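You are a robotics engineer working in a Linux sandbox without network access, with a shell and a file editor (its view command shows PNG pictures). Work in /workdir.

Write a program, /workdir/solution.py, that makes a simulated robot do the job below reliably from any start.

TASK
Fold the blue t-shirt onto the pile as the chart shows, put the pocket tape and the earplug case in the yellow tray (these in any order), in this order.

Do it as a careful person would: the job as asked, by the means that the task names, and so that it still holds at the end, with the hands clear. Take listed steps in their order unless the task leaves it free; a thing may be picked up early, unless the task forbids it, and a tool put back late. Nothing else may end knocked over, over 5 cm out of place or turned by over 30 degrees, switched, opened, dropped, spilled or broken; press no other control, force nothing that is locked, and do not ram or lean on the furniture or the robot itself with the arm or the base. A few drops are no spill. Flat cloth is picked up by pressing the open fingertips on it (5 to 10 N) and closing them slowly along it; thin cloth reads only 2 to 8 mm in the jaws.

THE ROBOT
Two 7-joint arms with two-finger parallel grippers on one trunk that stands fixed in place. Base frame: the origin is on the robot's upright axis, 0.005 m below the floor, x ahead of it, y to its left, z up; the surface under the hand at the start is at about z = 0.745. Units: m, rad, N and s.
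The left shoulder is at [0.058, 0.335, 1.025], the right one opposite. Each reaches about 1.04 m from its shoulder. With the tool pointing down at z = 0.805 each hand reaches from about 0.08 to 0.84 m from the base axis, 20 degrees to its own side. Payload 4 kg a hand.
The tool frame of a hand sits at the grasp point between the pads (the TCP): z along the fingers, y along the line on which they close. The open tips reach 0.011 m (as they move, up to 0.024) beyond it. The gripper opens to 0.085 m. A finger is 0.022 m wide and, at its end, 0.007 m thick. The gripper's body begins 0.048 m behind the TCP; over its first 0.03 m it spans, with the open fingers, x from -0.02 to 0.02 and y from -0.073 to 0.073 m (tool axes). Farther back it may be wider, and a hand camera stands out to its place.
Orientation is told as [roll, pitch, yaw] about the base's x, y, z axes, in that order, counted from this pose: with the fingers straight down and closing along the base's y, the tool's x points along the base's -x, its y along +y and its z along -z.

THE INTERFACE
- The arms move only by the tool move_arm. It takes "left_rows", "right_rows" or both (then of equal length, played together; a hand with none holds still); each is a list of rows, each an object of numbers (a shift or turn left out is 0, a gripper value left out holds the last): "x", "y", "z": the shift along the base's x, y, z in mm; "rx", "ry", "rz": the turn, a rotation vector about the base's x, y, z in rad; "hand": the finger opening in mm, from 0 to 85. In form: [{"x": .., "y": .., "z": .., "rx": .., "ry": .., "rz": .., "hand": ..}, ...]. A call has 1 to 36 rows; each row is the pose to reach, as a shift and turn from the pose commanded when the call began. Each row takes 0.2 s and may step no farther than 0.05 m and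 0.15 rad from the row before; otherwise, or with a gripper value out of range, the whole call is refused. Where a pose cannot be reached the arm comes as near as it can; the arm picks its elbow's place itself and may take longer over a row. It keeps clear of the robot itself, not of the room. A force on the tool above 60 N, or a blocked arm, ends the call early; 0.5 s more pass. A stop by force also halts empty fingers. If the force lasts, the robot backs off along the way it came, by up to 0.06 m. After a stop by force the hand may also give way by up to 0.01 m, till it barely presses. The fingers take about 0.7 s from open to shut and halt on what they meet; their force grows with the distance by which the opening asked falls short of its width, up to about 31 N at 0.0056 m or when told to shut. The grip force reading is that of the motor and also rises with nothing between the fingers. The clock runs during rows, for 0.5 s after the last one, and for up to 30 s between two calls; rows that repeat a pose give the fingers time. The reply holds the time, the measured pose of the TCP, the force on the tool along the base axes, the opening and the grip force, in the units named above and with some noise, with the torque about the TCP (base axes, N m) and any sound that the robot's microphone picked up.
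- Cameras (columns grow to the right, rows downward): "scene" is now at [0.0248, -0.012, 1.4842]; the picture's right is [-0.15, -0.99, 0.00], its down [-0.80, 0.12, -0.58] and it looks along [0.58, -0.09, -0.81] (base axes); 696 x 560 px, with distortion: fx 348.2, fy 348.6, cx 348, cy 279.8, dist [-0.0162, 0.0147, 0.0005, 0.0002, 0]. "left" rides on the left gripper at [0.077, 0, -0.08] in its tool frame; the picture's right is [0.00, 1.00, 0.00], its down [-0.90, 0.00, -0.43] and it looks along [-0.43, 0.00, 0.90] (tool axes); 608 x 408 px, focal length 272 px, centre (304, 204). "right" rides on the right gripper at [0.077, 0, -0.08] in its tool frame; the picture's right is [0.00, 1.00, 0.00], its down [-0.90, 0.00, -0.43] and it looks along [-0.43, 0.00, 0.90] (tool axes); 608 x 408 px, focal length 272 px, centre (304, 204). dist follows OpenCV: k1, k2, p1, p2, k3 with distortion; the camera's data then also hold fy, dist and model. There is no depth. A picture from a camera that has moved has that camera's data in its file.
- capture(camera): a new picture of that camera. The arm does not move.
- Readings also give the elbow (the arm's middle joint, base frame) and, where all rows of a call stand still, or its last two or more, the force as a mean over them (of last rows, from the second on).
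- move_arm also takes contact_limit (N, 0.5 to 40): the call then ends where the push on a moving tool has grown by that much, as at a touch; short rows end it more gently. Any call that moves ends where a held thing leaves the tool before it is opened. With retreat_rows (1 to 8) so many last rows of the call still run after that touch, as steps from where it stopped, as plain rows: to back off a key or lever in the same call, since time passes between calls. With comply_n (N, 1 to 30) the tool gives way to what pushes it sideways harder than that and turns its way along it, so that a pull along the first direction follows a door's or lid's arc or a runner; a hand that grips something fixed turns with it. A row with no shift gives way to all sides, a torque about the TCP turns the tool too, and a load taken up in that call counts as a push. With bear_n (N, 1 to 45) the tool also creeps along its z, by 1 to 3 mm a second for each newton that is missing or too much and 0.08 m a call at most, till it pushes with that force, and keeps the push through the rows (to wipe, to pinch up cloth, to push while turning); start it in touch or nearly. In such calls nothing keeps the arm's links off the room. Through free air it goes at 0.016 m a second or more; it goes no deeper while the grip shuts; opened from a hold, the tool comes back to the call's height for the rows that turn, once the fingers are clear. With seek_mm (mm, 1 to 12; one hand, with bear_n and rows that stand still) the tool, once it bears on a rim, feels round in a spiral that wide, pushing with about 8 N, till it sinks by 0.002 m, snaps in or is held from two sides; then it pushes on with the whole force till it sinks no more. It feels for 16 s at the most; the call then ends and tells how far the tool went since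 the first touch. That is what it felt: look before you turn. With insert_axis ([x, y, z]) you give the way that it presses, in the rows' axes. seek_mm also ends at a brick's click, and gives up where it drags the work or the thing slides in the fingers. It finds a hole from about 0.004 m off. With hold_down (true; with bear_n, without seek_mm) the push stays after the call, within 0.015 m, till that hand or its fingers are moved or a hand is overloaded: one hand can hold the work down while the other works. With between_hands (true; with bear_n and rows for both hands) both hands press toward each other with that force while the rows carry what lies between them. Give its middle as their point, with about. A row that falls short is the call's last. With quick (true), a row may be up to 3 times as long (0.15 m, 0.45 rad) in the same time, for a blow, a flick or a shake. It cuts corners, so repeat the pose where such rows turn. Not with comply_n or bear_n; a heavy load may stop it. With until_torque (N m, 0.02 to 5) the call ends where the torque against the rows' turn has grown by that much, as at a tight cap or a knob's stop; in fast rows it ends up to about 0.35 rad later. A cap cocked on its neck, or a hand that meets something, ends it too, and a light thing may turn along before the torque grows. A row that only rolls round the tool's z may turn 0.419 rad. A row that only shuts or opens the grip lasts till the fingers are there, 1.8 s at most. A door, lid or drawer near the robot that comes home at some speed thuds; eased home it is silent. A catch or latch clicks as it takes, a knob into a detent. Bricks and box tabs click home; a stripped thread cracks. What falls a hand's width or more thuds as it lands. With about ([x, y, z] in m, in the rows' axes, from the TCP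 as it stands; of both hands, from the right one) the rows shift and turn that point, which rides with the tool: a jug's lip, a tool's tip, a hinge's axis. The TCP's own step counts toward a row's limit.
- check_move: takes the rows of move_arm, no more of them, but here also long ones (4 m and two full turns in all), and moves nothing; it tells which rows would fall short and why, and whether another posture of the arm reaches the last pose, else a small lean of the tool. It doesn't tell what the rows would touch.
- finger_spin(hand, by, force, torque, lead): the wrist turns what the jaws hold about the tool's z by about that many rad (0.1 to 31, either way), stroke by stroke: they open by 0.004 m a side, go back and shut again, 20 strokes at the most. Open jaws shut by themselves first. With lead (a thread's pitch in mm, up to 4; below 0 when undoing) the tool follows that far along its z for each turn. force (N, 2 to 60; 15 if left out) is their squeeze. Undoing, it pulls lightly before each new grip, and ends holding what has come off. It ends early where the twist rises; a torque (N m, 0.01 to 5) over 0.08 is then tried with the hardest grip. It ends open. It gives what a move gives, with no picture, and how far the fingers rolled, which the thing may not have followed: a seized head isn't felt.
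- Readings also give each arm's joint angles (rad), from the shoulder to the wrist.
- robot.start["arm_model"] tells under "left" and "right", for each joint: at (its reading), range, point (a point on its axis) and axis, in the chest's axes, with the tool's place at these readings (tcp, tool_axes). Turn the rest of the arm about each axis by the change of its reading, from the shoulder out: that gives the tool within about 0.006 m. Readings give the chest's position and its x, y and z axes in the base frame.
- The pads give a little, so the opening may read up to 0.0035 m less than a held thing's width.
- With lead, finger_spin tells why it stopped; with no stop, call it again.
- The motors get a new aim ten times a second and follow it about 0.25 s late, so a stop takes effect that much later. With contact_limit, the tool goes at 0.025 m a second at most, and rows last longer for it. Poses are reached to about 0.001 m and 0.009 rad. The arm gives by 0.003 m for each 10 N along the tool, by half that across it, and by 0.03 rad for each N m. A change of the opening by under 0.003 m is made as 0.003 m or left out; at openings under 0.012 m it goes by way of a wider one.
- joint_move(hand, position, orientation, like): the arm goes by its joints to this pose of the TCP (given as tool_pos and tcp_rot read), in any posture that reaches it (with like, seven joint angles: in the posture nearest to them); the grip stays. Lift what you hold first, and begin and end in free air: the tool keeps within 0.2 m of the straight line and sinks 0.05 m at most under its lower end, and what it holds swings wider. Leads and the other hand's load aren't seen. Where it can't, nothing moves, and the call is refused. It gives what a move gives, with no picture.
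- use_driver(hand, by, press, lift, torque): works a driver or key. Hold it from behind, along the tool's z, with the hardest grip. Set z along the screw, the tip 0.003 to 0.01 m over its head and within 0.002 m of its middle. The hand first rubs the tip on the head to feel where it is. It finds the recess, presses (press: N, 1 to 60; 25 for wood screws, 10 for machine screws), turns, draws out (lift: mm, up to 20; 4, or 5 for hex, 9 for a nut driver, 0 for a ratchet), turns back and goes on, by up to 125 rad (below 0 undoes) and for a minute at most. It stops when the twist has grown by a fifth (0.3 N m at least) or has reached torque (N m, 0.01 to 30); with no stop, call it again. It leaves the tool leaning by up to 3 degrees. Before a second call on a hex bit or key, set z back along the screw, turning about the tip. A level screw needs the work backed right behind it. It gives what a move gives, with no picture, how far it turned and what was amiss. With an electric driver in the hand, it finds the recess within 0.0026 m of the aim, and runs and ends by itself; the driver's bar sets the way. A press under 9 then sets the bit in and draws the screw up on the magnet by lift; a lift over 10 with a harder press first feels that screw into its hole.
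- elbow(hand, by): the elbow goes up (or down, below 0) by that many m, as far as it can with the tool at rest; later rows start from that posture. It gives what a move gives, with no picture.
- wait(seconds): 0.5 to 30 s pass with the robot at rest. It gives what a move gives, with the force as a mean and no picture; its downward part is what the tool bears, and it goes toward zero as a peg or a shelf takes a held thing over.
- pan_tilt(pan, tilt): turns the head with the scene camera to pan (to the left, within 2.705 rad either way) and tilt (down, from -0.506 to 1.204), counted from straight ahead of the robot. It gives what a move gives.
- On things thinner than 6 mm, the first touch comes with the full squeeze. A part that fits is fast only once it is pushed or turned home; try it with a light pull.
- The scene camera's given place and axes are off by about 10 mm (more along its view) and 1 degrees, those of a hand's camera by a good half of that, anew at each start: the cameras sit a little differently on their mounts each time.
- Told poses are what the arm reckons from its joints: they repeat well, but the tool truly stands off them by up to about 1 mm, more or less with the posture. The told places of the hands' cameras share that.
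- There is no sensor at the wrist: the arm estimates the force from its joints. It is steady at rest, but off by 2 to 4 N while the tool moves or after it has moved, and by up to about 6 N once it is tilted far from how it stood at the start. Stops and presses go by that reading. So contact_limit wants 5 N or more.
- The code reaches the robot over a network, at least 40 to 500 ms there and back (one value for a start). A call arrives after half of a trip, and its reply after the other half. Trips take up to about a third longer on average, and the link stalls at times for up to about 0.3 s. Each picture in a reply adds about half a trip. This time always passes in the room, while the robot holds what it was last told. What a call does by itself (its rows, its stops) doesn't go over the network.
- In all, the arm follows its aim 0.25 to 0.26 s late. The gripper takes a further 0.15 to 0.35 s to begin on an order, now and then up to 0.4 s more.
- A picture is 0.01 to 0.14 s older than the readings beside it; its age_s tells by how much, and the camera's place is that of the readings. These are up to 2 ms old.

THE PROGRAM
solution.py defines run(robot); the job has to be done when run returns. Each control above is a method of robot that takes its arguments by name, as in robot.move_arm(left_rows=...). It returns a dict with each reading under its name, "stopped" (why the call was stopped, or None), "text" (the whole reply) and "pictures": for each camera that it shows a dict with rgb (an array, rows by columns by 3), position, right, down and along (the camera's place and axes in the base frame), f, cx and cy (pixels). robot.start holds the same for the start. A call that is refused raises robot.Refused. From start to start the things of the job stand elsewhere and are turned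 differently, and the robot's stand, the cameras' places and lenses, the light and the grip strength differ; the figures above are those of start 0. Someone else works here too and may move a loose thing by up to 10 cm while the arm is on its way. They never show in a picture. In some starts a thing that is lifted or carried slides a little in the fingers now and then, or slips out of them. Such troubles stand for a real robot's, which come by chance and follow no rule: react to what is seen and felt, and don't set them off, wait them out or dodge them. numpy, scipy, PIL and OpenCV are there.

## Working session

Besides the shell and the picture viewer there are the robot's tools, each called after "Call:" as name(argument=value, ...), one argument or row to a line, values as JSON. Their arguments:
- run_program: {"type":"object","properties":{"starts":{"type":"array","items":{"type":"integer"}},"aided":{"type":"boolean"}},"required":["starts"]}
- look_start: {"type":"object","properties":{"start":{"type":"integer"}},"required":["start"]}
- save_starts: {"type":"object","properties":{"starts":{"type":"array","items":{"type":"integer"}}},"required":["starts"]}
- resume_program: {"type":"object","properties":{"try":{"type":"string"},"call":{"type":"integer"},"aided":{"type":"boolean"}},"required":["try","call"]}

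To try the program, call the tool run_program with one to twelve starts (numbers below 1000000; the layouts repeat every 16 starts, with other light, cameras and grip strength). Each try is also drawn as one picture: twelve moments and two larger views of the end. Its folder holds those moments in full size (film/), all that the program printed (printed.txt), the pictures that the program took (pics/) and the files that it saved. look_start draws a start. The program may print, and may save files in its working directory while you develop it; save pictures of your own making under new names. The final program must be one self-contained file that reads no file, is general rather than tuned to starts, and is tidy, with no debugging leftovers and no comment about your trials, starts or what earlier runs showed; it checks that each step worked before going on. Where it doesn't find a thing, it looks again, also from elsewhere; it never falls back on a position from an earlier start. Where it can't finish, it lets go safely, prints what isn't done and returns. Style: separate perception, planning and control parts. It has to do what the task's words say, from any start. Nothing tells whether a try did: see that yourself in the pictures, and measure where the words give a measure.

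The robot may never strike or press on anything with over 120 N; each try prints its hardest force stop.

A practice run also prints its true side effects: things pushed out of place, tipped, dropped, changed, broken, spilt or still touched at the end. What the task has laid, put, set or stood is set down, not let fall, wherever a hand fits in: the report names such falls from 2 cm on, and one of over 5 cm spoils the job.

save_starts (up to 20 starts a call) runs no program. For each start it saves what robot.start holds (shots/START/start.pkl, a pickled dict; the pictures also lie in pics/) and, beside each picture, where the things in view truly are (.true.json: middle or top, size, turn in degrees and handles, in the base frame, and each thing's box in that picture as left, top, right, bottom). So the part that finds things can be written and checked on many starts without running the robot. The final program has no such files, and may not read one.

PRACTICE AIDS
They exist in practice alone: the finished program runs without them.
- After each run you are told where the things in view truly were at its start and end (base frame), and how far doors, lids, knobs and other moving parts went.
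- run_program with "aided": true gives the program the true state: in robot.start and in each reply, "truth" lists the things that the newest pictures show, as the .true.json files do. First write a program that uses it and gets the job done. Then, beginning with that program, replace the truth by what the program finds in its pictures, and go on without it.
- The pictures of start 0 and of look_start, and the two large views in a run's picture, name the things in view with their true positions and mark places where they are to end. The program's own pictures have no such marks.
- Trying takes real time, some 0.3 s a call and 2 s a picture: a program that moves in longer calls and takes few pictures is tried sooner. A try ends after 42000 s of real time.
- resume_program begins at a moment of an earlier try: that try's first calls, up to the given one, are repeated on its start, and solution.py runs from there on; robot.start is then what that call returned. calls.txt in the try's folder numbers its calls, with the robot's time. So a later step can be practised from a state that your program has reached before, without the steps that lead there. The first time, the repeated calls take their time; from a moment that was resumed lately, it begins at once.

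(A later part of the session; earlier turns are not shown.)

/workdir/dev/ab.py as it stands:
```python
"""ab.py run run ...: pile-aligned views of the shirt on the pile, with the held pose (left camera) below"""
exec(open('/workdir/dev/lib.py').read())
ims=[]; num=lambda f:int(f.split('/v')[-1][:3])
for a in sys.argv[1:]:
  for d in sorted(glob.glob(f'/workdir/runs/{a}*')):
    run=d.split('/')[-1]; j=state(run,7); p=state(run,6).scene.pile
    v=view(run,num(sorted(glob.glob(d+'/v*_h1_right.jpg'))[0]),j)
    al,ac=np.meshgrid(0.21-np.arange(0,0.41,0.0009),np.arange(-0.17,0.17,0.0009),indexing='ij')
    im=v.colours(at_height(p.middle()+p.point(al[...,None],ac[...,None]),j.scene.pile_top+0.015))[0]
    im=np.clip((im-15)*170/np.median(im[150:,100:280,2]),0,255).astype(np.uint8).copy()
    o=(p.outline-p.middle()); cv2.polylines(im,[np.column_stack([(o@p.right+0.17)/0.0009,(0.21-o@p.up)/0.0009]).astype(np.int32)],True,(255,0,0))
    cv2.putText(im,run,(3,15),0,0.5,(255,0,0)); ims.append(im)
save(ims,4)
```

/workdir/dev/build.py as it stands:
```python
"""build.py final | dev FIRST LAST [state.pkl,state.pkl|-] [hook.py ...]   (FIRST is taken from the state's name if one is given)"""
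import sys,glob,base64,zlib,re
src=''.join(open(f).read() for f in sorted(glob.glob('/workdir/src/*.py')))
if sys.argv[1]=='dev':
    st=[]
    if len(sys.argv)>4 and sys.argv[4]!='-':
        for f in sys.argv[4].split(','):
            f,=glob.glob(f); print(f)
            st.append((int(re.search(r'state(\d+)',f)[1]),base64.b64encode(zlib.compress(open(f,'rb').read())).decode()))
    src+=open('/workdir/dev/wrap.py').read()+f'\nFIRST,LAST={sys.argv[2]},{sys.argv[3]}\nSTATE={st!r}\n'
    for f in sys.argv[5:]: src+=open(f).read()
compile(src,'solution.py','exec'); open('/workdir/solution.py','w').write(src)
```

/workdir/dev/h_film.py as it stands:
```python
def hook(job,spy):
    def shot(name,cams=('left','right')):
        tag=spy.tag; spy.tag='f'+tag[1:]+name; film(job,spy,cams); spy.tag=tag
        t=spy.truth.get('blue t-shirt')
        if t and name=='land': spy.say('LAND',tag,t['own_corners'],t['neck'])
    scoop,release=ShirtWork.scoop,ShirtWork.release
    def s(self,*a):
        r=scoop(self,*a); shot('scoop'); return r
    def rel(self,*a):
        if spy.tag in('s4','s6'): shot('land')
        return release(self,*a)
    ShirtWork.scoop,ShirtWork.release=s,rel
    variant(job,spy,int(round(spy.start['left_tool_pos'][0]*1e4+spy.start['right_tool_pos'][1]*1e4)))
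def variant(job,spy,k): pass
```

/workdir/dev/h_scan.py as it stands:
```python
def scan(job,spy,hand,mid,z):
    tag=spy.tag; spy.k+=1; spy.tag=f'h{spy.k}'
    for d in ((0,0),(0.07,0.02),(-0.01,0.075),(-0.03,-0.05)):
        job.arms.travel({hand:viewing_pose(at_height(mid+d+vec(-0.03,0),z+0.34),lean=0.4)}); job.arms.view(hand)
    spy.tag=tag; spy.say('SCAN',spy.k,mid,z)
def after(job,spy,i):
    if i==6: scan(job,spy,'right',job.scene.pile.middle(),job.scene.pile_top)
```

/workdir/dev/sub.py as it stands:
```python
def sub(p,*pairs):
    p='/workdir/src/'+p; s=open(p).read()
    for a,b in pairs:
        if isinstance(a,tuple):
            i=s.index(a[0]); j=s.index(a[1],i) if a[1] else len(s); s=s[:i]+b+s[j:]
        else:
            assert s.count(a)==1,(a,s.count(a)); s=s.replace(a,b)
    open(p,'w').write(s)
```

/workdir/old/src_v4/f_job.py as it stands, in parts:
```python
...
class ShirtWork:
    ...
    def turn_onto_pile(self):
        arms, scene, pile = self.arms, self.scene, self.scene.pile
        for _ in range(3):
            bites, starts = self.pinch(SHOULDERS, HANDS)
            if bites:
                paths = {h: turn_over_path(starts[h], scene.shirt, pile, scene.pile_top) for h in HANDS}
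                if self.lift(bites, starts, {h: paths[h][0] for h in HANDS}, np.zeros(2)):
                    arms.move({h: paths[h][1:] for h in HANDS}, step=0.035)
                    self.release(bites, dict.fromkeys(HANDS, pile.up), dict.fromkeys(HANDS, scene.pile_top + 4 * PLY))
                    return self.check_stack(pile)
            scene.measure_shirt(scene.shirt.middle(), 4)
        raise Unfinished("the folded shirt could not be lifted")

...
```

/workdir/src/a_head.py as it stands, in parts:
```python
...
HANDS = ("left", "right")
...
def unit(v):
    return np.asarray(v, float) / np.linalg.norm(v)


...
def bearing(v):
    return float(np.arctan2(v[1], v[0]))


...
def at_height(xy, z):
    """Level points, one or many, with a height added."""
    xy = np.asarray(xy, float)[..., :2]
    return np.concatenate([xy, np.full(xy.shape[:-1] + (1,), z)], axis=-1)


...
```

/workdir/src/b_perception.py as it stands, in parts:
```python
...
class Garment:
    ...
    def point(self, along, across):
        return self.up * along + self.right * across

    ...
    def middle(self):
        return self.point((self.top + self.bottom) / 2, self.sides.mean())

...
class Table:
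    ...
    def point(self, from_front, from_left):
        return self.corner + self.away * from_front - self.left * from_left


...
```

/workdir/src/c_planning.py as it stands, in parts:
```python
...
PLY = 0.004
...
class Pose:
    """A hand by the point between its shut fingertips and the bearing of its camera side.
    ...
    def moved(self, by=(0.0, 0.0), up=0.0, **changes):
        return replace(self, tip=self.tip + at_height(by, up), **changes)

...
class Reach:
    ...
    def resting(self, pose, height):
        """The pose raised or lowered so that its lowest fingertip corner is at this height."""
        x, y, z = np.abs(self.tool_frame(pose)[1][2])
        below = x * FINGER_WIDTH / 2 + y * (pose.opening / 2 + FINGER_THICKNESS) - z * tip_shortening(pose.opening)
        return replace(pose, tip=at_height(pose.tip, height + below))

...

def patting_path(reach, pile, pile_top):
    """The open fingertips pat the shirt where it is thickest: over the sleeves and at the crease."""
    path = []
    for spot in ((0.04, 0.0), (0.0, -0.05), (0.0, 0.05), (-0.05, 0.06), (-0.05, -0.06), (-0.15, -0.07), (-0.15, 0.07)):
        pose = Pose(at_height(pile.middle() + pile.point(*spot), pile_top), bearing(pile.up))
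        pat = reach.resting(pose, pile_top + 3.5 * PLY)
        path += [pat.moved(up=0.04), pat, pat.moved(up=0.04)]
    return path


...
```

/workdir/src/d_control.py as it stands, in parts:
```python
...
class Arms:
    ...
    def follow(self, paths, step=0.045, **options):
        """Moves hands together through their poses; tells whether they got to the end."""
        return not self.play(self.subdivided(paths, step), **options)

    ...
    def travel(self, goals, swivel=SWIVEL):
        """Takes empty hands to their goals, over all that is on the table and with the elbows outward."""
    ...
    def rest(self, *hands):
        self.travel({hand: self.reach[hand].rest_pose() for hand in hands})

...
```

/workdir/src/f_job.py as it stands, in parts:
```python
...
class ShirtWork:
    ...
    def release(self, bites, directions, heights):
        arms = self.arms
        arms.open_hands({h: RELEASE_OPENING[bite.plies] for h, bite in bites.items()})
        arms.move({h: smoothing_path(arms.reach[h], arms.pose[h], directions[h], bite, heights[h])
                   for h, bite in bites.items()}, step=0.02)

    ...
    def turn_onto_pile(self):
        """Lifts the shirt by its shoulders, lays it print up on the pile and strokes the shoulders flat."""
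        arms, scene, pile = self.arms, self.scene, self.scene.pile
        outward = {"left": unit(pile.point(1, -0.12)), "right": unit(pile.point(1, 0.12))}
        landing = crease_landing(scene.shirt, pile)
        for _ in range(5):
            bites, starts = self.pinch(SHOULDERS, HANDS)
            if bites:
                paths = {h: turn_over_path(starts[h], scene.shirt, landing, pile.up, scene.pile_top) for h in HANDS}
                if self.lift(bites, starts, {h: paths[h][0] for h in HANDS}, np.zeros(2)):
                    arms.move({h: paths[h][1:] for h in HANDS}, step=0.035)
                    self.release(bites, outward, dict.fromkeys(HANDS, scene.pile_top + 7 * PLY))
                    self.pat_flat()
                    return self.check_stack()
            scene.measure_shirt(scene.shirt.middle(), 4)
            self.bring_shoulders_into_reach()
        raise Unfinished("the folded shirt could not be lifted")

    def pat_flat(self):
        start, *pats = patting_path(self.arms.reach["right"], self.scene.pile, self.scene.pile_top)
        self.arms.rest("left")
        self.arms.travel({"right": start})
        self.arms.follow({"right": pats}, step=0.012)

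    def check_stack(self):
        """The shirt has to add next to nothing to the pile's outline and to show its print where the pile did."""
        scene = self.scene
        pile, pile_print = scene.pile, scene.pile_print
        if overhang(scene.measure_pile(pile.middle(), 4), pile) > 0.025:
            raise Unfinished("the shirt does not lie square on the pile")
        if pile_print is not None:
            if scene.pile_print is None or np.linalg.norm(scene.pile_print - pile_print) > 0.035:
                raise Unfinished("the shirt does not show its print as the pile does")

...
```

View /tmp/a.png

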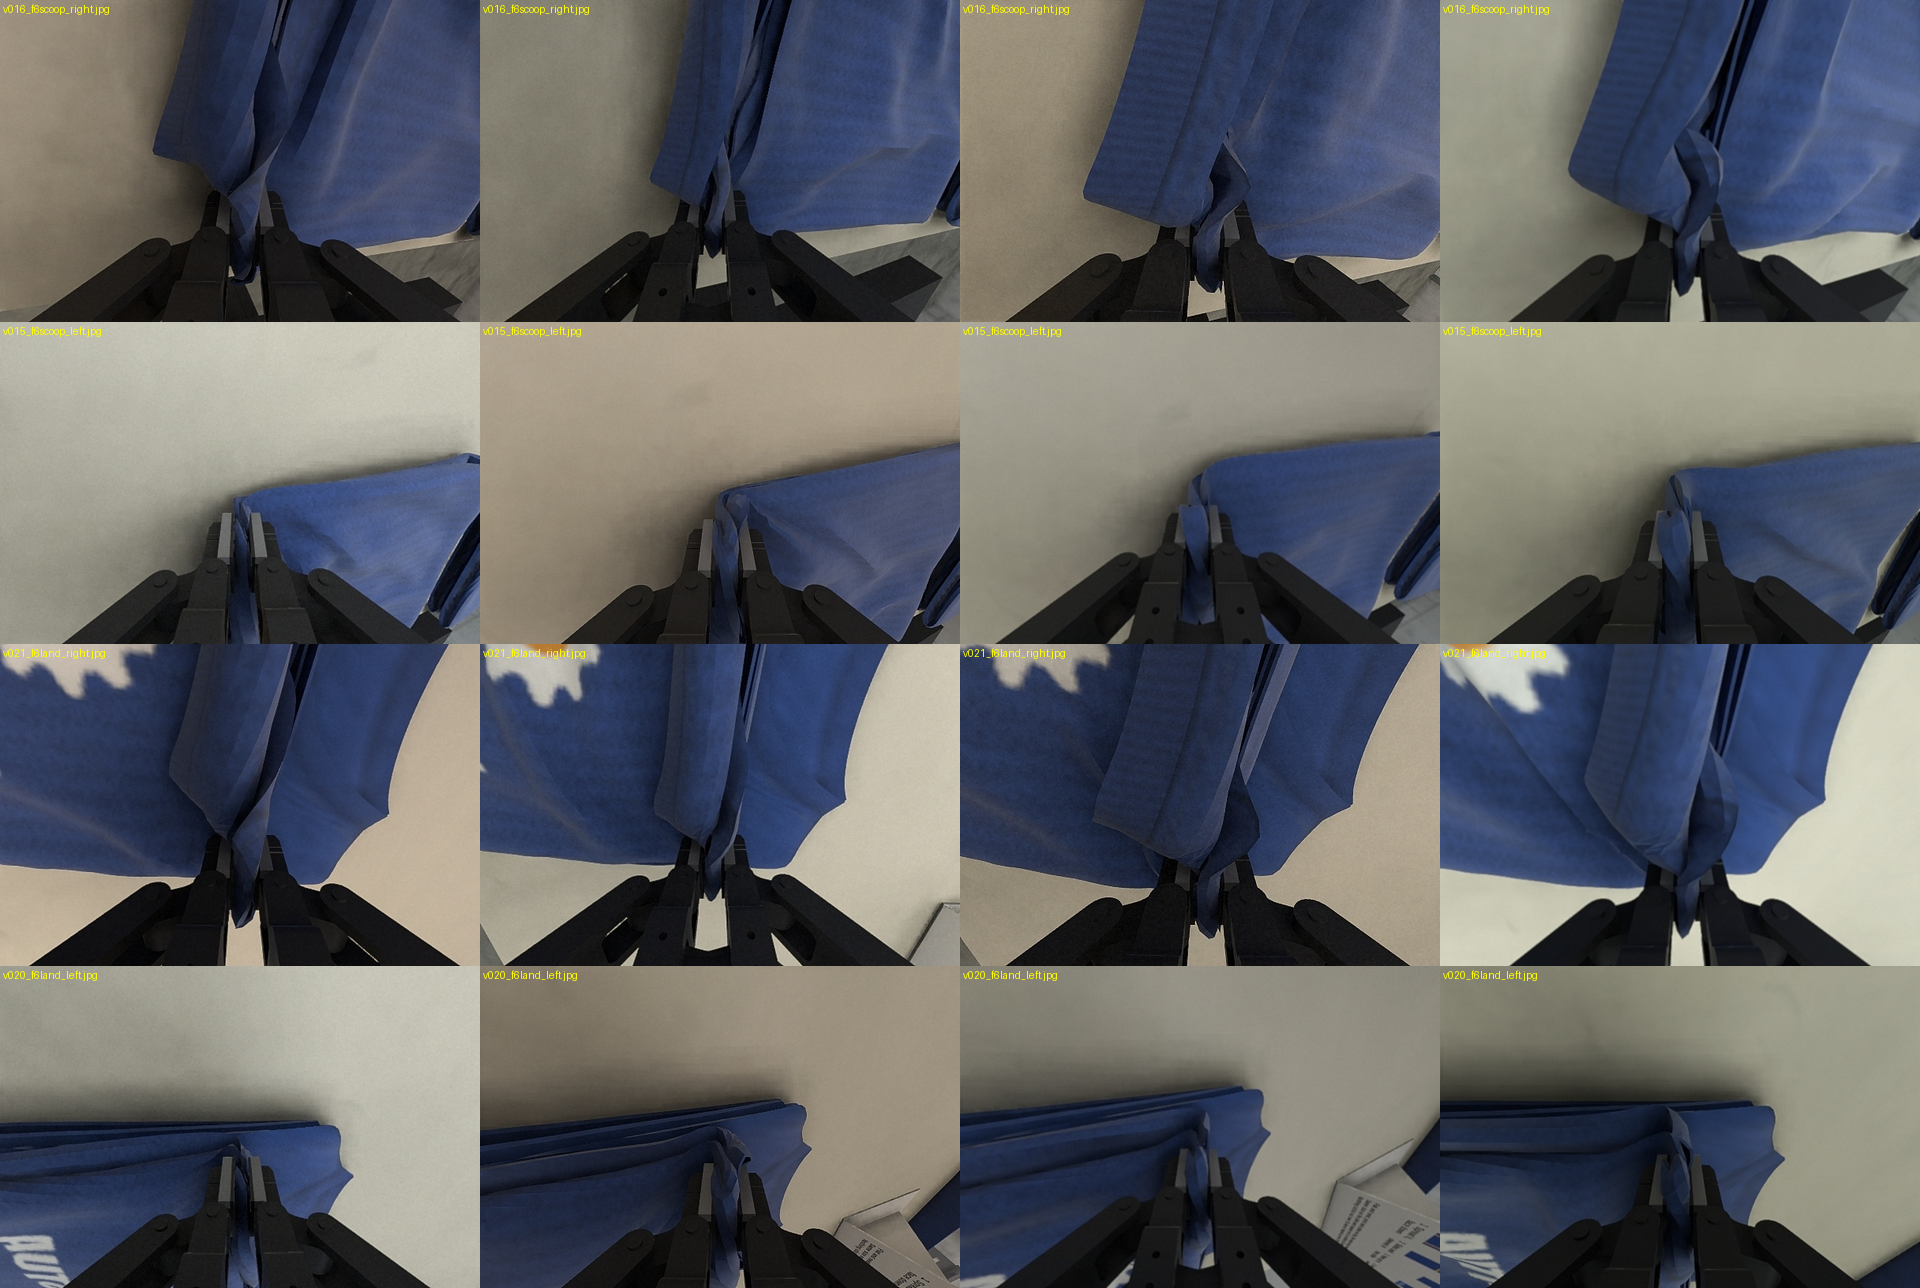

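```bash
cd /workdir && cp -r src old/src_v13 && sed -i 's/"right": unit(pile.point(1, 0.12))/"right": unit(pile.point(1, 0.35))/' src/f_job.py && python3 dev/build.py dev 6 7 'runs/055_start83/state6*,runs/055_start81/state6*,runs/055_start77/state6*,runs/055_start87/state6*' dev/h_film.py dev/h_scan.py
```

```text
runs/055_start83/state6_call161.pkl
runs/055_start81/state6_call165.pkl
runs/055_start77/state6_call163.pkl
runs/055_start87/state6_call167.pkl
```

Call:
resume_program(
  try="055_start87",
  call=167,
  aided=true,
)

```text
start 87: the program ran to its end; ended at 414 s after 41 calls; force stops 0; side effects: ww pile was pushed out of place; ww tray was pushed out of place; picture: runs/064_start87/film.png
truly, at the start (base frame, m): blue t-shirt middle [0.683, -0.25, 0.743], its own corners (two of the hem, then the upper outer ends) [[0.912, -0.63, 0.742], [0.415, -0.604, 0.742], [0.331, -0.049, 0.742], [1.054, -0.087, 0.742]], the middle of its top edge [0.699, 0.063, 0.742], 100% lying open; pocket tape middle [0.365, 0.161, 0.753], turned 124.0 degrees; yellow tray top [0.51, 0.185, 0.744], turned -93.0 degrees; earplug case middle [0.355, 0.285, 0.75], turned 135.0 degrees; yellow tray middle [0.51, 0.185, 0.755], turned -93.0 degrees
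truly, at the end (base frame, m): blue t-shirt middle [0.492, -0.392, 0.791], its own corners (two of the hem, then the upper outer ends) [[0.602, -0.299, 0.791], [0.598, -0.46, 0.791], [0.527, -0.325, 0.8], [0.562, -0.443, 0.794]], the middle of its top edge [0.669, -0.377, 0.781], 28% lying open; pocket tape middle [0.723, 0.353, 0.753], turned -93.0 degrees; yellow tray top [0.868, 0.302, 0.744], turned -93.0 degrees; earplug case middle [0.72, 0.296, 0.75], turned 87.0 degrees; folded t-shirt middle [0.511, -0.387, 0.77], turned -84.0 degrees; folded t-shirt middle [0.527, -0.384, 0.749], turned -86.0 degrees
real 440
```

Call:
resume_program(
  try="055_start77",
  call=163,
  aided=true,
)

```text
start 77: the program ran to its end; ended at 475 s after 41 calls; force stops 0; side effects: ww tray was pushed out of place; ww pile was pushed out of place; picture: runs/065_start77/film.png
truly, at the start (base frame, m): blue t-shirt middle [0.714, -0.199, 0.752], its own corners (two of the hem, then the upper outer ends) [[0.962, -0.567, 0.752], [0.465, -0.566, 0.752], [0.352, -0.016, 0.751], [1.076, -0.017, 0.751]], the middle of its top edge [0.714, 0.114, 0.751], 100% lying open; pocket tape middle [0.372, 0.381, 0.763], turned -125.0 degrees; yellow tray top [0.519, 0.226, 0.754], turned -90.0 degrees; earplug case middle [0.449, 0.094, 0.76], turned 162.0 degrees; yellow tray middle [0.519, 0.226, 0.765], turned -90.0 degrees
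truly, at the end (base frame, m): blue t-shirt middle [0.52, -0.385, 0.8], its own corners (two of the hem, then the upper outer ends) [[0.656, -0.337, 0.803], [0.58, -0.494, 0.802], [0.549, -0.329, 0.809], [0.563, -0.451, 0.799]], the middle of its top edge [0.694, -0.438, 0.791], 29% lying open; pocket tape middle [0.694, 0.342, 0.763], turned -90.0 degrees; yellow tray top [0.84, 0.36, 0.754], turned -90.0 degrees; earplug case middle [0.692, 0.402, 0.76], turned -90.0 degrees; folded t-shirt middle [0.534, -0.378, 0.779], turned -105.0 degrees; folded t-shirt middle [0.546, -0.383, 0.759], turned -108.0 degrees
real 616
```

Call:
resume_program(
  try="055_start81",
  call=165,
  aided=true,
)

```text
start 81: the program ran to its end; ended at 433 s after 41 calls; force stops 0; side effects: ww tray was pushed out of place; ww pile was pushed out of place; picture: runs/066_start81/film.png
truly, at the start (base frame, m): blue t-shirt middle [0.723, -0.247, 0.74], its own corners (two of the hem, then the upper outer ends) [[0.937, -0.636, 0.739], [0.442, -0.59, 0.739], [0.379, -0.033, 0.739], [1.1, -0.099, 0.739]], the middle of its top edge [0.751, 0.065, 0.739], 100% lying open; pocket tape middle [0.423, 0.203, 0.751], turned -82.0 degrees; yellow tray top [0.567, 0.193, 0.742], turned -95.0 degrees; earplug case middle [0.41, 0.288, 0.748], turned -131.0 degrees; yellow tray middle [0.567, 0.193, 0.753], turned -95.0 degrees
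truly, at the end (base frame, m): blue t-shirt middle [0.494, -0.399, 0.788], its own corners (two of the hem, then the upper outer ends) [[0.634, -0.355, 0.791], [0.563, -0.493, 0.788], [0.54, -0.332, 0.793], [0.531, -0.469, 0.785]], the middle of its top edge [0.649, -0.434, 0.808], 27% lying open; pocket tape middle [0.749, 0.353, 0.751], turned 85.0 degrees; yellow tray top [0.893, 0.294, 0.742], turned -95.0 degrees; earplug case middle [0.743, 0.291, 0.748], turned -95.0 degrees; folded t-shirt middle [0.512, -0.4, 0.767], turned -102.0 degrees; folded t-shirt middle [0.526, -0.415, 0.747], turned -105.0 degrees
real 502
```

Call:
resume_program(
  try="055_start83",
  call=161,
  aided=true,
)

```text
start 83: the program ran to its end; ended at 435 s after 41 calls; force stops 0; side effects: ww tray was pushed out of place; ww pile was pushed out of place; picture: runs/067_start83/film.png
truly, at the start (base frame, m): blue t-shirt middle [0.739, -0.256, 0.745], its own corners (two of the hem, then the upper outer ends) [[0.998, -0.617, 0.745], [0.5, -0.63, 0.745], [0.373, -0.084, 0.744], [1.096, -0.065, 0.744]], the middle of its top edge [0.731, 0.057, 0.744], 100% lying open; pocket tape middle [0.382, 0.166, 0.756], turned -97.0 degrees; yellow tray top [0.533, 0.163, 0.747], turned -88.0 degrees; earplug case middle [0.39, 0.321, 0.753], turned 120.0 degrees; yellow tray middle [0.533, 0.163, 0.758], turned -88.0 degrees
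truly, at the end (base frame, m): blue t-shirt middle [0.502, -0.344, 0.793], its own corners (two of the hem, then the upper outer ends) [[0.623, -0.284, 0.791], [0.645, -0.372, 0.788], [0.524, -0.271, 0.803], [0.57, -0.416, 0.791]], the middle of its top edge [0.683, -0.308, 0.784], 28% lying open; pocket tape middle [0.676, 0.288, 0.756], turned -89.0 degrees; yellow tray top [0.825, 0.306, 0.747], turned -89.0 degrees; earplug case middle [0.675, 0.349, 0.753], turned -89.0 degrees; folded t-shirt middle [0.529, -0.338, 0.772], turned -84.0 degrees; folded t-shirt middle [0.546, -0.34, 0.752], turned -87.0 degrees
real 551
```

```bash
cd /workdir; for d in runs/06[4-7]_*; do s=${d##*_}; cp runs/055_$s/state6_* $d/; done; python3 dev/stack.py 064 065 066 067 | cut -c1-190; python3 dev/ab.py 060 061 062 063 067 066 065 064
```

```text
064_start87 pile 0.351 0.269 stack 0.357 0.293 corners [[149, -130], [-182, -128], [-179, 142], [149, 114]] hem [[97, -77], [75, 83]] neck [155, 8] top 32 true pile [[-3, 1]]
065_start77 pile 0.354 0.271 stack 0.365 0.293 corners [[-171, -139], [-165, 146], [162, 116], [161, -121]] hem [[104, -77], [72, 95]] neck [167, 11] top 36 true pile [[-3, -5]]
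066_start81 pile 0.352 0.271 stack 0.354 0.285 corners [[-176, -135], [-169, 140], [156, 111], [120, -145]] hem [[112, -72], [73, 78]] neck [144, 2] top 58 true pile [[3, -2]]
067_start83 pile 0.350 0.269 stack 0.360 0.273 corners [[145, -137], [-188, -118], [-173, 144], [124, 131]] hem [[103, -46], [117, 44]] neck [161, -17] top 39 true pile [[5, -1]]
```

View /tmp/a.png

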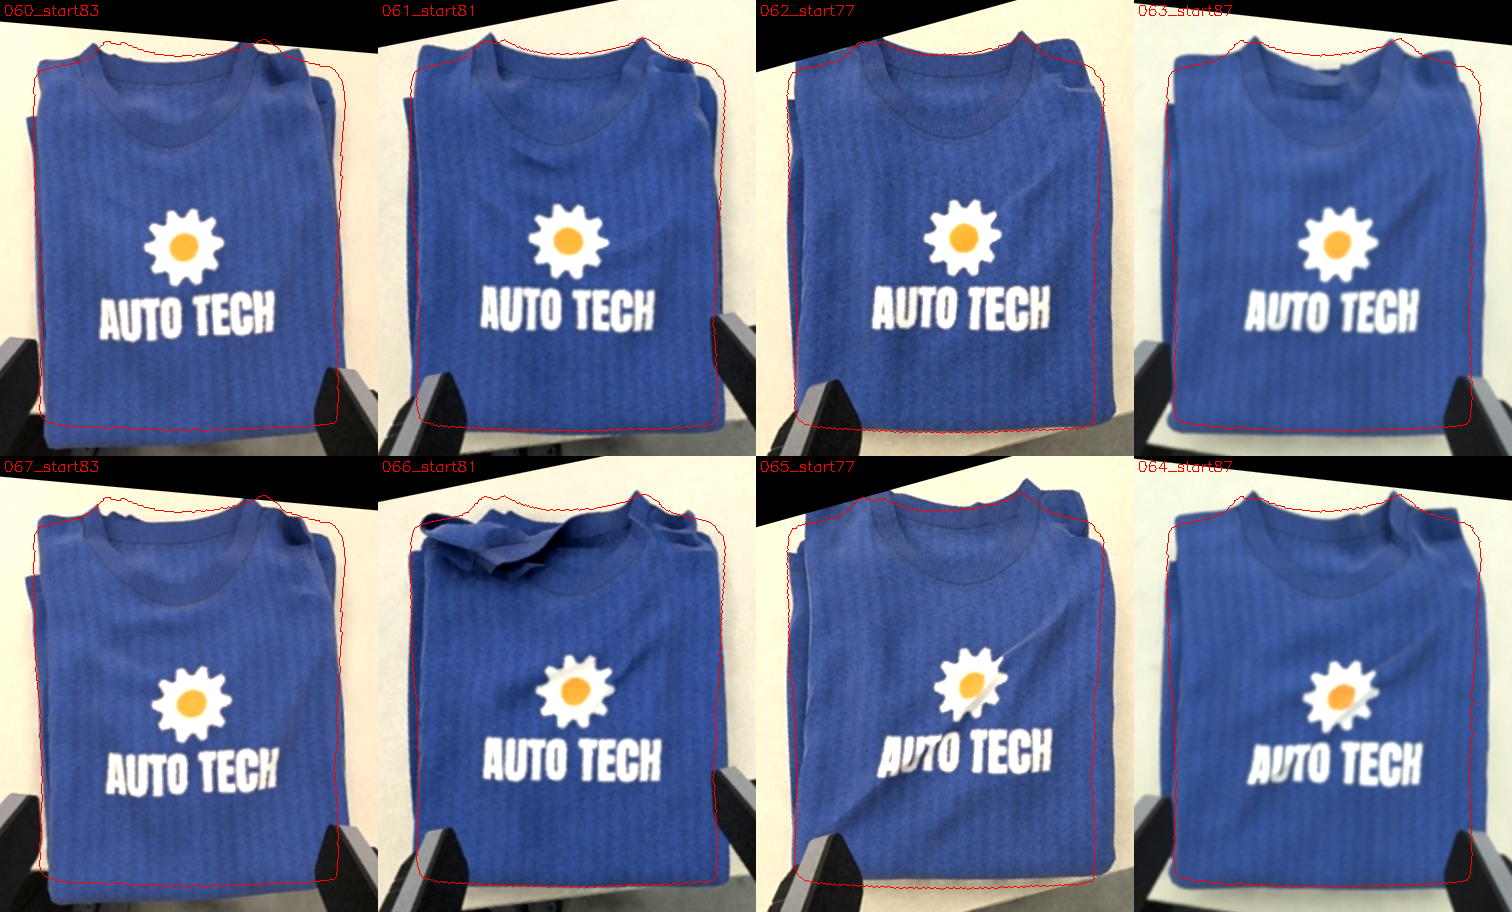

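```bash
cd /workdir && cp old/src_v13/*.py src/ && cat > /tmp/e.py <<'E'
import sys; sys.path.insert(0,'/workdir/dev')
from sub import sub
sub('f_job.py',('''        outward = {"left": unit(pile.point(1, -0.12)), "right": unit(pile.point(1, 0.12))}
''',''),('''self.release(bites, outward, dict''','''self.release(bites, dict.fromkeys(HANDS, pile.up), dict'''),
(('''    def pat_flat(self):''','''    def check_stack'''),'''    def pat_flat(self):
        arms, scene = self.arms, self.scene
        arms.rest("left")
        for plan in (brushing_path, patting_path):
            start, *path = plan(arms.reach["right"], scene.pile, scene.pile_top)
            arms.travel({"right": start})
            arms.follow({"right": path}, step=0.012)

'''))
sub('c_planning.py',('''def patting_path(''','''def brushing_path(reach, pile, pile_top):
    """The open fingertips pass just over each shoulder, and lay it over if it still stands up."""
    path = []
    for across in (-0.055, 0.055):
        pose = Pose(at_height(pile.middle() + pile.point(0.06, across), pile_top), bearing(pile.up), 0.05)
        start = reach.resting(pose, pile_top + 9 * PLY)
        path += [start.moved(up=0.04), start, start.moved(pile.up * 0.06), start.moved(pile.up * 0.13, -3 * PLY),
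                 start.moved(pile.up * 0.14, 0.04)]
    return path


def patting_path('''))
E
python3 /tmp/e.py; tail -3 runs/066_start81/calls.txt; ls runs/066_start81/state*; cat > dev/h_brush.py <<'E'
def hook(job,spy):
    def brush(): job.work.pat_flat()
    job.steps=lambda:[None]*7+[brush]
def after(job,spy,i): scan(job,spy,'right',job.scene.pile.middle(),job.scene.pile_top)
E
python3 dev/build.py dev 7 8 'runs/066_start81/state7*' dev/h_scan.py dev/h_brush.py
```

```text
202 431.2 s capture
203 432.9 s move_arm
204 433.0 s capture
runs/066_start81/state6_call165.pkl
runs/066_start81/state7_call39.pkl
runs/066_start81/state7_call39.pkl
```

```bash
cd /workdir && sed -i 's/for across in (-0.055, 0.055):/for across in (-0.07, 0.07):/' src/c_planning.py && python3 dev/build.py dev 7 8 'runs/066_start81/state7*' dev/h_scan.py dev/h_brush.py
```

```text
runs/066_start81/state7_call39.pkl
```

Call:
resume_program(
  try="066_start81",
  call=204,
  aided=true,
)

```text
start 81: the program ran to its end; ended at 490 s after 19 calls; force stops 0; side effects: ww tray was pushed out of place; ww pile was pushed out of place; picture: runs/068_start81/film.png
truly, at the start (base frame, m): blue t-shirt middle [0.723, -0.247, 0.74], its own corners (two of the hem, then the upper outer ends) [[0.937, -0.636, 0.739], [0.442, -0.59, 0.739], [0.379, -0.033, 0.739], [1.1, -0.099, 0.739]], the middle of its top edge [0.751, 0.065, 0.739], 100% lying open; pocket tape middle [0.423, 0.203, 0.751], turned -82.0 degrees; yellow tray top [0.567, 0.193, 0.742], turned -95.0 degrees; earplug case middle [0.41, 0.288, 0.748], turned -131.0 degrees; yellow tray middle [0.567, 0.193, 0.753], turned -95.0 degrees
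truly, at the end (base frame, m): blue t-shirt middle [0.494, -0.396, 0.788], its own corners (two of the hem, then the upper outer ends) [[0.634, -0.353, 0.792], [0.561, -0.491, 0.789], [0.549, -0.33, 0.791], [0.529, -0.465, 0.786]], the middle of its top edge [0.674, -0.432, 0.778], 28% lying open; pocket tape middle [0.749, 0.353, 0.751], turned 85.0 degrees; yellow tray top [0.893, 0.294, 0.742], turned -95.0 degrees; earplug case middle [0.743, 0.291, 0.748], turned -95.0 degrees; folded t-shirt middle [0.512, -0.4, 0.767], turned -102.0 degrees; folded t-shirt middle [0.526, -0.415, 0.747], turned -105.0 degrees
real 136
```

```bash
cd /workdir && cp runs/066_start81/state[67]_* runs/068_start81/; python3 dev/ab.py 061 066 068; grep "true blue" runs/068_start81/log.txt | grep -o "top_z': [0-9.]*"; grep "ground" runs/068_start81/log.txt | cut -c1-60; python3 dev/build.py dev 6 7 'runs/055_start83/state6*,runs/055_start81/state6*,runs/055_start77/state6*,runs/055_start87/state6*' dev/h_film.py dev/h_scan.py
```

```text
top_z': 0.807
  ground 0.738000599997304 0.7751000959998721 Table(corner=a
runs/055_start83/state6_call161.pkl
runs/055_start81/state6_call165.pkl
runs/055_start77/state6_call163.pkl
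runs/055_start87/state6_call167.pkl
```

View /tmp/a.png

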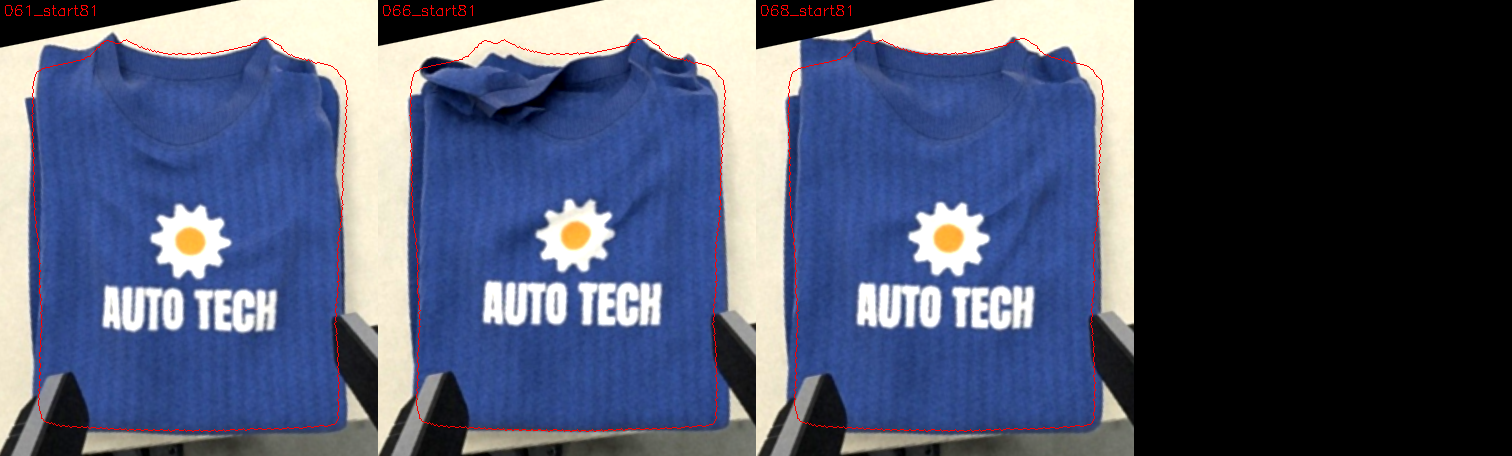

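```bash
cd /workdir && sed -i 's/def pat_flat/def smooth_stack/; s/self.pat_flat()/self.smooth_stack()/' src/f_job.py && python3 dev/build.py final && cp -r src old/src_v14 && cp solution.py old/solution_069.py && awk 'length>121' solution.py; python3 -c "import solution"; diff old/solution_057.py solution.py | grep -c '^[<>]'
```

```text
111
```

Call:
run_program(
  starts=[123,124,125,126,128,129,130,131,132,133,134,143],
)

```text
start 123: the program ran to its end; ended at 636 s after 278 calls; force stops 0; side effects: none; picture: runs/069_start123/film.png
truly, at the start (base frame, m): blue t-shirt middle [0.726, -0.307, 0.741], its own corners (two of the hem, then the upper outer ends) [[0.956, -0.686, 0.741], [0.459, -0.662, 0.741], [0.373, -0.107, 0.74], [1.097, -0.143, 0.74]], the middle of its top edge [0.742, 0.006, 0.74], 100% lying open; pocket tape middle [0.385, 0.092, 0.752], turned -77.0 degrees; yellow tray top [0.552, 0.127, 0.743], turned -93.0 degrees; earplug case middle [0.43, 0.203, 0.749], turned 146.0 degrees; yellow tray middle [0.552, 0.127, 0.754], turned -93.0 degrees
truly, at the end (base frame, m): blue t-shirt middle [0.5, -0.84, 0.789], its own corners (two of the hem, then the upper outer ends) [[0.642, -0.807, 0.784], [0.56, -0.976, 0.795], [0.555, -0.784, 0.792], [0.544, -0.926, 0.793]], the middle of its top edge [0.689, -0.874, 0.78], 30% lying open; pocket tape middle [0.52, 0.128, 0.756], turned -3.0 degrees; yellow tray top [0.552, 0.126, 0.743], turned -93.0 degrees; earplug case middle [0.586, 0.125, 0.753], turned 177.0 degrees

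start 124: the program ran to its end; ended at 542 s after 254 calls; force stops 0; side effects: none; picture: runs/069_start124/film.png
truly, at the start (base frame, m): blue t-shirt middle [0.762, -0.294, 0.75], its own corners (two of the hem, then the upper outer ends) [[0.992, -0.673, 0.75], [0.495, -0.649, 0.75], [0.41, -0.094, 0.749], [1.133, -0.13, 0.749]], the middle of its top edge [0.778, 0.019, 0.75], 100% lying open; pocket tape middle [0.456, 0.038, 0.761], turned -86.0 degrees; yellow tray top [0.589, 0.14, 0.752], turned -93.0 degrees; earplug case middle [0.491, 0.26, 0.758], turned -162.0 degrees; yellow tray middle [0.589, 0.14, 0.763], turned -93.0 degrees
truly, at the end (base frame, m): blue t-shirt middle [0.564, -0.855, 0.798], its own corners (two of the hem, then the upper outer ends) [[0.693, -0.773, 0.796], [0.677, -0.93, 0.799], [0.586, -0.776, 0.801], [0.64, -0.915, 0.803]], the middle of its top edge [0.74, -0.821, 0.795], 28% lying open; pocket tape middle [0.561, 0.144, 0.765], turned -4.0 degrees; yellow tray top [0.588, 0.14, 0.752], turned -94.0 degrees; earplug case middle [0.625, 0.138, 0.762], turned 176.0 degrees

start 125: the program ran to its end; ended at 551 s after 265 calls; force stops 0; side effects: none; picture: runs/069_start125/film.png
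truly, at the start (base frame, m): blue t-shirt middle [0.714, -0.199, 0.75], its own corners (two of the hem, then the upper outer ends) [[0.962, -0.567, 0.749], [0.465, -0.566, 0.749], [0.352, -0.016, 0.749], [1.076, -0.017, 0.749]], the middle of its top edge [0.714, 0.114, 0.749], 100% lying open; pocket tape middle [0.372, 0.381, 0.761], turned -125.0 degrees; yellow tray top [0.519, 0.226, 0.752], turned -90.0 degrees; earplug case middle [0.449, 0.094, 0.758], turned 162.0 degrees; yellow tray middle [0.519, 0.226, 0.763], turned -90.0 degrees
truly, at the end (base frame, m): blue t-shirt middle [0.544, -0.76, 0.798], its own corners (two of the hem, then the upper outer ends) [[0.687, -0.748, 0.796], [0.65, -0.825, 0.795], [0.619, -0.703, 0.803], [0.583, -0.851, 0.796]], the middle of its top edge [0.714, -0.81, 0.797], 28% lying open; pocket tape middle [0.488, 0.226, 0.765], turned -180.0 degrees; yellow tray top [0.519, 0.226, 0.752], turned -90.0 degrees; earplug case middle [0.555, 0.226, 0.762], turned -180.0 degrees; folded t-shirt middle [0.552, -0.764, 0.777], turned -105.0 degrees; folded t-shirt middle [0.565, -0.768, 0.757], turned -107.0 degrees

start 126: the program ran to its end; ended at 504 s after 255 calls; force stops 0; side effects: none; picture: runs/069_start126/film.png
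truly, at the start (base frame, m): blue t-shirt middle [0.776, -0.238, 0.739], its own corners (two of the hem, then the upper outer ends) [[1.011, -0.614, 0.739], [0.513, -0.596, 0.739], [0.421, -0.042, 0.738], [1.144, -0.069, 0.738]], the middle of its top edge [0.787, 0.075, 0.739], 100% lying open; pocket tape middle [0.438, 0.088, 0.75], turned -77.0 degrees; yellow tray top [0.596, 0.194, 0.741], turned -92.0 degrees; earplug case middle [0.429, 0.166, 0.747], turned -120.0 degrees; yellow tray middle [0.596, 0.194, 0.752], turned -92.0 degrees
truly, at the end (base frame, m): blue t-shirt middle [0.551, -0.806, 0.787], its own corners (two of the hem, then the upper outer ends) [[0.675, -0.758, 0.793], [0.642, -0.896, 0.789], [0.584, -0.737, 0.797], [0.61, -0.881, 0.789]], the middle of its top edge [0.731, -0.801, 0.78], 27% lying open; pocket tape middle [0.565, 0.195, 0.754], turned -2.0 degrees; yellow tray top [0.596, 0.194, 0.741], turned -92.0 degrees; earplug case middle [0.63, 0.192, 0.751], turned 178.0 degrees; folded t-shirt middle [0.565, -0.8, 0.766], turned -90.0 degrees

start 128: the program ran to its end; ended at 575 s after 259 calls; force stops 0; side effects: none; picture: runs/069_start128/film.png
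truly, at the start (base frame, m): blue t-shirt middle [0.732, -0.195, 0.747], its own corners (two of the hem, then the upper outer ends) [[0.981, -0.563, 0.747], [0.484, -0.563, 0.747], [0.37, -0.013, 0.747], [1.094, -0.013, 0.746]], the middle of its top edge [0.732, 0.118, 0.747], 100% lying open; pocket tape middle [0.387, 0.184, 0.758], turned -173.0 degrees; yellow tray top [0.537, 0.229, 0.749], turned -90.0 degrees; earplug case middle [0.394, 0.355, 0.755], turned 70.0 degrees; yellow tray middle [0.537, 0.229, 0.76], turned -90.0 degrees
truly, at the end (base frame, m): blue t-shirt middle [0.554, -0.759, 0.795], its own corners (two of the hem, then the upper outer ends) [[0.667, -0.678, 0.798], [0.664, -0.796, 0.792], [0.578, -0.685, 0.806], [0.619, -0.83, 0.798]], the middle of its top edge [0.732, -0.728, 0.786], 28% lying open; pocket tape middle [0.502, 0.229, 0.762], turned -180.0 degrees; yellow tray top [0.537, 0.228, 0.749], turned -90.0 degrees; earplug case middle [0.572, 0.227, 0.759], turned 0.0 degrees; folded t-shirt middle [0.569, -0.75, 0.774], turned -85.0 degrees; folded t-shirt middle [0.585, -0.746, 0.754], turned -86.0 degrees

start 129: the program ran to its end; ended at 531 s after 271 calls; force stops 0; side effects: none; picture: runs/069_start129/film.png
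truly, at the start (base frame, m): blue t-shirt middle [0.723, -0.247, 0.74], its own corners (two of the hem, then the upper outer ends) [[0.937, -0.636, 0.74], [0.441, -0.591, 0.74], [0.379, -0.033, 0.739], [1.1, -0.099, 0.739]], the middle of its top edge [0.751, 0.064, 0.74], 100% lying open; pocket tape middle [0.423, 0.203, 0.751], turned -82.0 degrees; yellow tray top [0.567, 0.193, 0.742], turned -95.0 degrees; earplug case middle [0.411, 0.288, 0.748], turned -131.0 degrees; yellow tray middle [0.567, 0.193, 0.753], turned -95.0 degrees
truly, at the end (base frame, m): blue t-shirt middle [0.514, -0.774, 0.788], its own corners (two of the hem, then the upper outer ends) [[0.658, -0.738, 0.786], [0.587, -0.88, 0.792], [0.579, -0.71, 0.791], [0.554, -0.865, 0.788]], the middle of its top edge [0.69, -0.804, 0.779], 28% lying open; pocket tape middle [0.534, 0.197, 0.755], turned -9.0 degrees; yellow tray top [0.568, 0.193, 0.742], turned -95.0 degrees; earplug case middle [0.601, 0.191, 0.752], turned 175.0 degrees; folded t-shirt middle [0.532, -0.772, 0.767], turned -102.0 degrees; folded t-shirt middle [0.547, -0.786, 0.747], turned -103.0 degrees

start 130: the program ran to its end; ended at 604 s after 281 calls; force stops 0; side effects: none; picture: runs/069_start130/film.png
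truly, at the start (base frame, m): blue t-shirt middle [0.692, -0.173, 0.736], its own corners (two of the hem, then the upper outer ends) [[0.978, -0.513, 0.735], [0.483, -0.565, 0.735], [0.313, -0.03, 0.735], [1.033, 0.045, 0.735]], the middle of its top edge [0.659, 0.138, 0.735], 100% lying open; pocket tape middle [0.325, 0.132, 0.747], turned -55.0 degrees; yellow tray top [0.454, 0.229, 0.738], turned -84.0 degrees; earplug case middle [0.308, 0.324, 0.744], turned -105.0 degrees; yellow tray middle [0.454, 0.229, 0.749], turned -84.0 degrees
truly, at the end (base frame, m): blue t-shirt middle [0.568, -0.748, 0.784], its own corners (two of the hem, then the upper outer ends) [[0.689, -0.68, 0.789], [0.676, -0.807, 0.788], [0.581, -0.681, 0.795], [0.634, -0.82, 0.782]], the middle of its top edge [0.732, -0.698, 0.777], 28% lying open; pocket tape middle [0.425, 0.224, 0.751], turned 5.0 degrees; yellow tray top [0.454, 0.228, 0.738], turned -84.0 degrees; earplug case middle [0.49, 0.232, 0.748], turned 5.0 degrees; folded t-shirt middle [0.589, -0.738, 0.763], turned -80.0 degrees; folded t-shirt middle [0.606, -0.734, 0.743], turned -81.0 degrees

start 131: the program ran to its end; ended at 556 s after 266 calls; force stops 0; side effects: none; picture: runs/069_start131/film.png
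truly, at the start (base frame, m): blue t-shirt middle [0.739, -0.257, 0.745], its own corners (two of the hem, then the upper outer ends) [[0.997, -0.617, 0.745], [0.5, -0.63, 0.745], [0.372, -0.084, 0.745], [1.096, -0.065, 0.745]], the middle of its top edge [0.731, 0.056, 0.745], 100% lying open; pocket tape middle [0.382, 0.165, 0.756], turned -97.0 degrees; yellow tray top [0.533, 0.163, 0.747], turned -89.0 degrees; earplug case middle [0.39, 0.321, 0.753], turned 120.0 degrees; yellow tray middle [0.533, 0.163, 0.758], turned -89.0 degrees
truly, at the end (base frame, m): blue t-shirt middle [0.554, -0.849, 0.793], its own corners (two of the hem, then the upper outer ends) [[0.678, -0.768, 0.791], [0.667, -0.931, 0.796], [0.565, -0.778, 0.8], [0.615, -0.9, 0.792]], the middle of its top edge [0.727, -0.814, 0.784], 29% lying open; pocket tape middle [0.503, 0.164, 0.76], turned 2.0 degrees; yellow tray top [0.533, 0.163, 0.747], turned -89.0 degrees; earplug case middle [0.567, 0.163, 0.757], turned -180.0 degrees

start 132: the program ran to its end; ended at 558 s after 262 calls; force stops 0; side effects: none; picture: runs/069_start132/film.png
truly, at the start (base frame, m): blue t-shirt middle [0.759, -0.153, 0.735], its own corners (two of the hem, then the upper outer ends) [[1.018, -0.513, 0.735], [0.521, -0.527, 0.735], [0.392, 0.019, 0.735], [1.116, 0.04, 0.734]], the middle of its top edge [0.75, 0.16, 0.735], 100% lying open; pocket tape middle [0.455, 0.119, 0.746], turned -89.0 degrees; yellow tray top [0.552, 0.266, 0.737], turned -88.0 degrees; earplug case middle [0.497, 0.417, 0.743], turned -22.0 degrees; yellow tray middle [0.552, 0.266, 0.748], turned -88.0 degrees
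truly, at the end (base frame, m): blue t-shirt middle [0.565, -0.702, 0.784], its own corners (two of the hem, then the upper outer ends) [[0.692, -0.635, 0.787], [0.662, -0.786, 0.785], [0.597, -0.631, 0.793], [0.613, -0.774, 0.782]], the middle of its top edge [0.727, -0.678, 0.774], 27% lying open; pocket tape middle [0.52, 0.267, 0.75], turned -176.0 degrees; yellow tray top [0.552, 0.267, 0.737], turned -88.0 degrees; earplug case middle [0.588, 0.269, 0.747], turned 2.0 degrees; folded t-shirt middle [0.581, -0.701, 0.763], turned -88.0 degrees; folded t-shirt middle [0.599, -0.704, 0.742], turned -90.0 degrees

start 133: the program ran to its end; ended at 643 s after 283 calls; force stops 0; side effects: none; picture: runs/069_start133/film.png
truly, at the start (base frame, m): blue t-shirt middle [0.683, -0.281, 0.737], its own corners (two of the hem, then the upper outer ends) [[0.932, -0.647, 0.737], [0.435, -0.649, 0.737], [0.32, -0.1, 0.736], [1.044, -0.097, 0.736]], the middle of its top edge [0.682, 0.032, 0.737], 100% lying open; pocket tape middle [0.359, 0.125, 0.748], turned -89.0 degrees; yellow tray top [0.486, 0.143, 0.739], turned -90.0 degrees; earplug case middle [0.395, 0.287, 0.745], turned -93.0 degrees; yellow tray middle [0.486, 0.143, 0.75], turned -90.0 degrees
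truly, at the end (base frame, m): blue t-shirt middle [0.491, -0.851, 0.786], its own corners (two of the hem, then the upper outer ends) [[0.601, -0.758, 0.789], [0.594, -0.923, 0.794], [0.535, -0.767, 0.793], [0.54, -0.913, 0.784]], the middle of its top edge [0.666, -0.815, 0.786], 28% lying open; pocket tape middle [0.454, 0.14, 0.752], turned 2.0 degrees; yellow tray top [0.485, 0.142, 0.739], turned -90.0 degrees; earplug case middle [0.522, 0.141, 0.749], turned 0.0 degrees

start 134: the program ran to its end; ended at 548 s after 268 calls; force stops 0; side effects: none; picture: runs/069_start134/film.png
truly, at the start (base frame, m): blue t-shirt middle [0.732, -0.153, 0.744], its own corners (two of the hem, then the upper outer ends) [[0.989, -0.514, 0.744], [0.492, -0.526, 0.744], [0.366, 0.021, 0.744], [1.09, 0.038, 0.743]], the middle of its top edge [0.725, 0.16, 0.744], 100% lying open; pocket tape middle [0.396, 0.403, 0.755], turned 95.0 degrees; yellow tray top [0.527, 0.267, 0.746], turned -89.0 degrees; earplug case middle [0.382, 0.235, 0.752], turned -47.0 degrees; yellow tray middle [0.527, 0.267, 0.757], turned -89.0 degrees
truly, at the end (base frame, m): blue t-shirt middle [0.559, -0.742, 0.793], its own corners (two of the hem, then the upper outer ends) [[0.685, -0.678, 0.794], [0.672, -0.794, 0.794], [0.575, -0.672, 0.801], [0.629, -0.802, 0.799]], the middle of its top edge [0.727, -0.724, 0.783], 28% lying open; pocket tape middle [0.495, 0.265, 0.759], turned -179.0 degrees; yellow tray top [0.526, 0.266, 0.746], turned -89.0 degrees; earplug case middle [0.565, 0.266, 0.756], turned 1.0 degrees; folded t-shirt middle [0.58, -0.734, 0.772], turned -87.0 degrees; folded t-shirt middle [0.597, -0.735, 0.751], turned -88.0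 degrees; yellow tray middle [0.526, 0.266, 0.757], turned -89.0 degrees

start 143: the program ran to its end; ended at 580 s after 263 calls; force stops 0; side effects: none; picture: runs/069_start143/film.png
truly, at the start (base frame, m): blue t-shirt middle [0.719, -0.238, 0.75], its own corners (two of the hem, then the upper outer ends) [[0.982, -0.596, 0.749], [0.485, -0.615, 0.749], [0.351, -0.07, 0.749], [1.074, -0.042, 0.749]], the middle of its top edge [0.707, 0.075, 0.749], 100% lying open; pocket tape middle [0.35, 0.121, 0.761], turned -78.0 degrees; yellow tray top [0.508, 0.179, 0.752], turned -88.0 degrees; earplug case middle [0.445, 0.286, 0.758], turned 16.0 degrees; yellow tray middle [0.508, 0.179, 0.763], turned -88.0 degrees
truly, at the end (base frame, m): blue t-shirt middle [0.595, -0.826, 0.798], its own corners (two of the hem, then the upper outer ends) [[0.69, -0.728, 0.795], [0.71, -0.888, 0.8], [0.596, -0.751, 0.801], [0.675, -0.86, 0.803]], the middle of its top edge [0.757, -0.748, 0.788], 29% lying open; pocket tape middle [0.476, 0.177, 0.765], turned 4.0 degrees; yellow tray top [0.508, 0.178, 0.752], turned -88.0 degrees; earplug case middle [0.543, 0.179, 0.762], turned 2.0 degrees
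```

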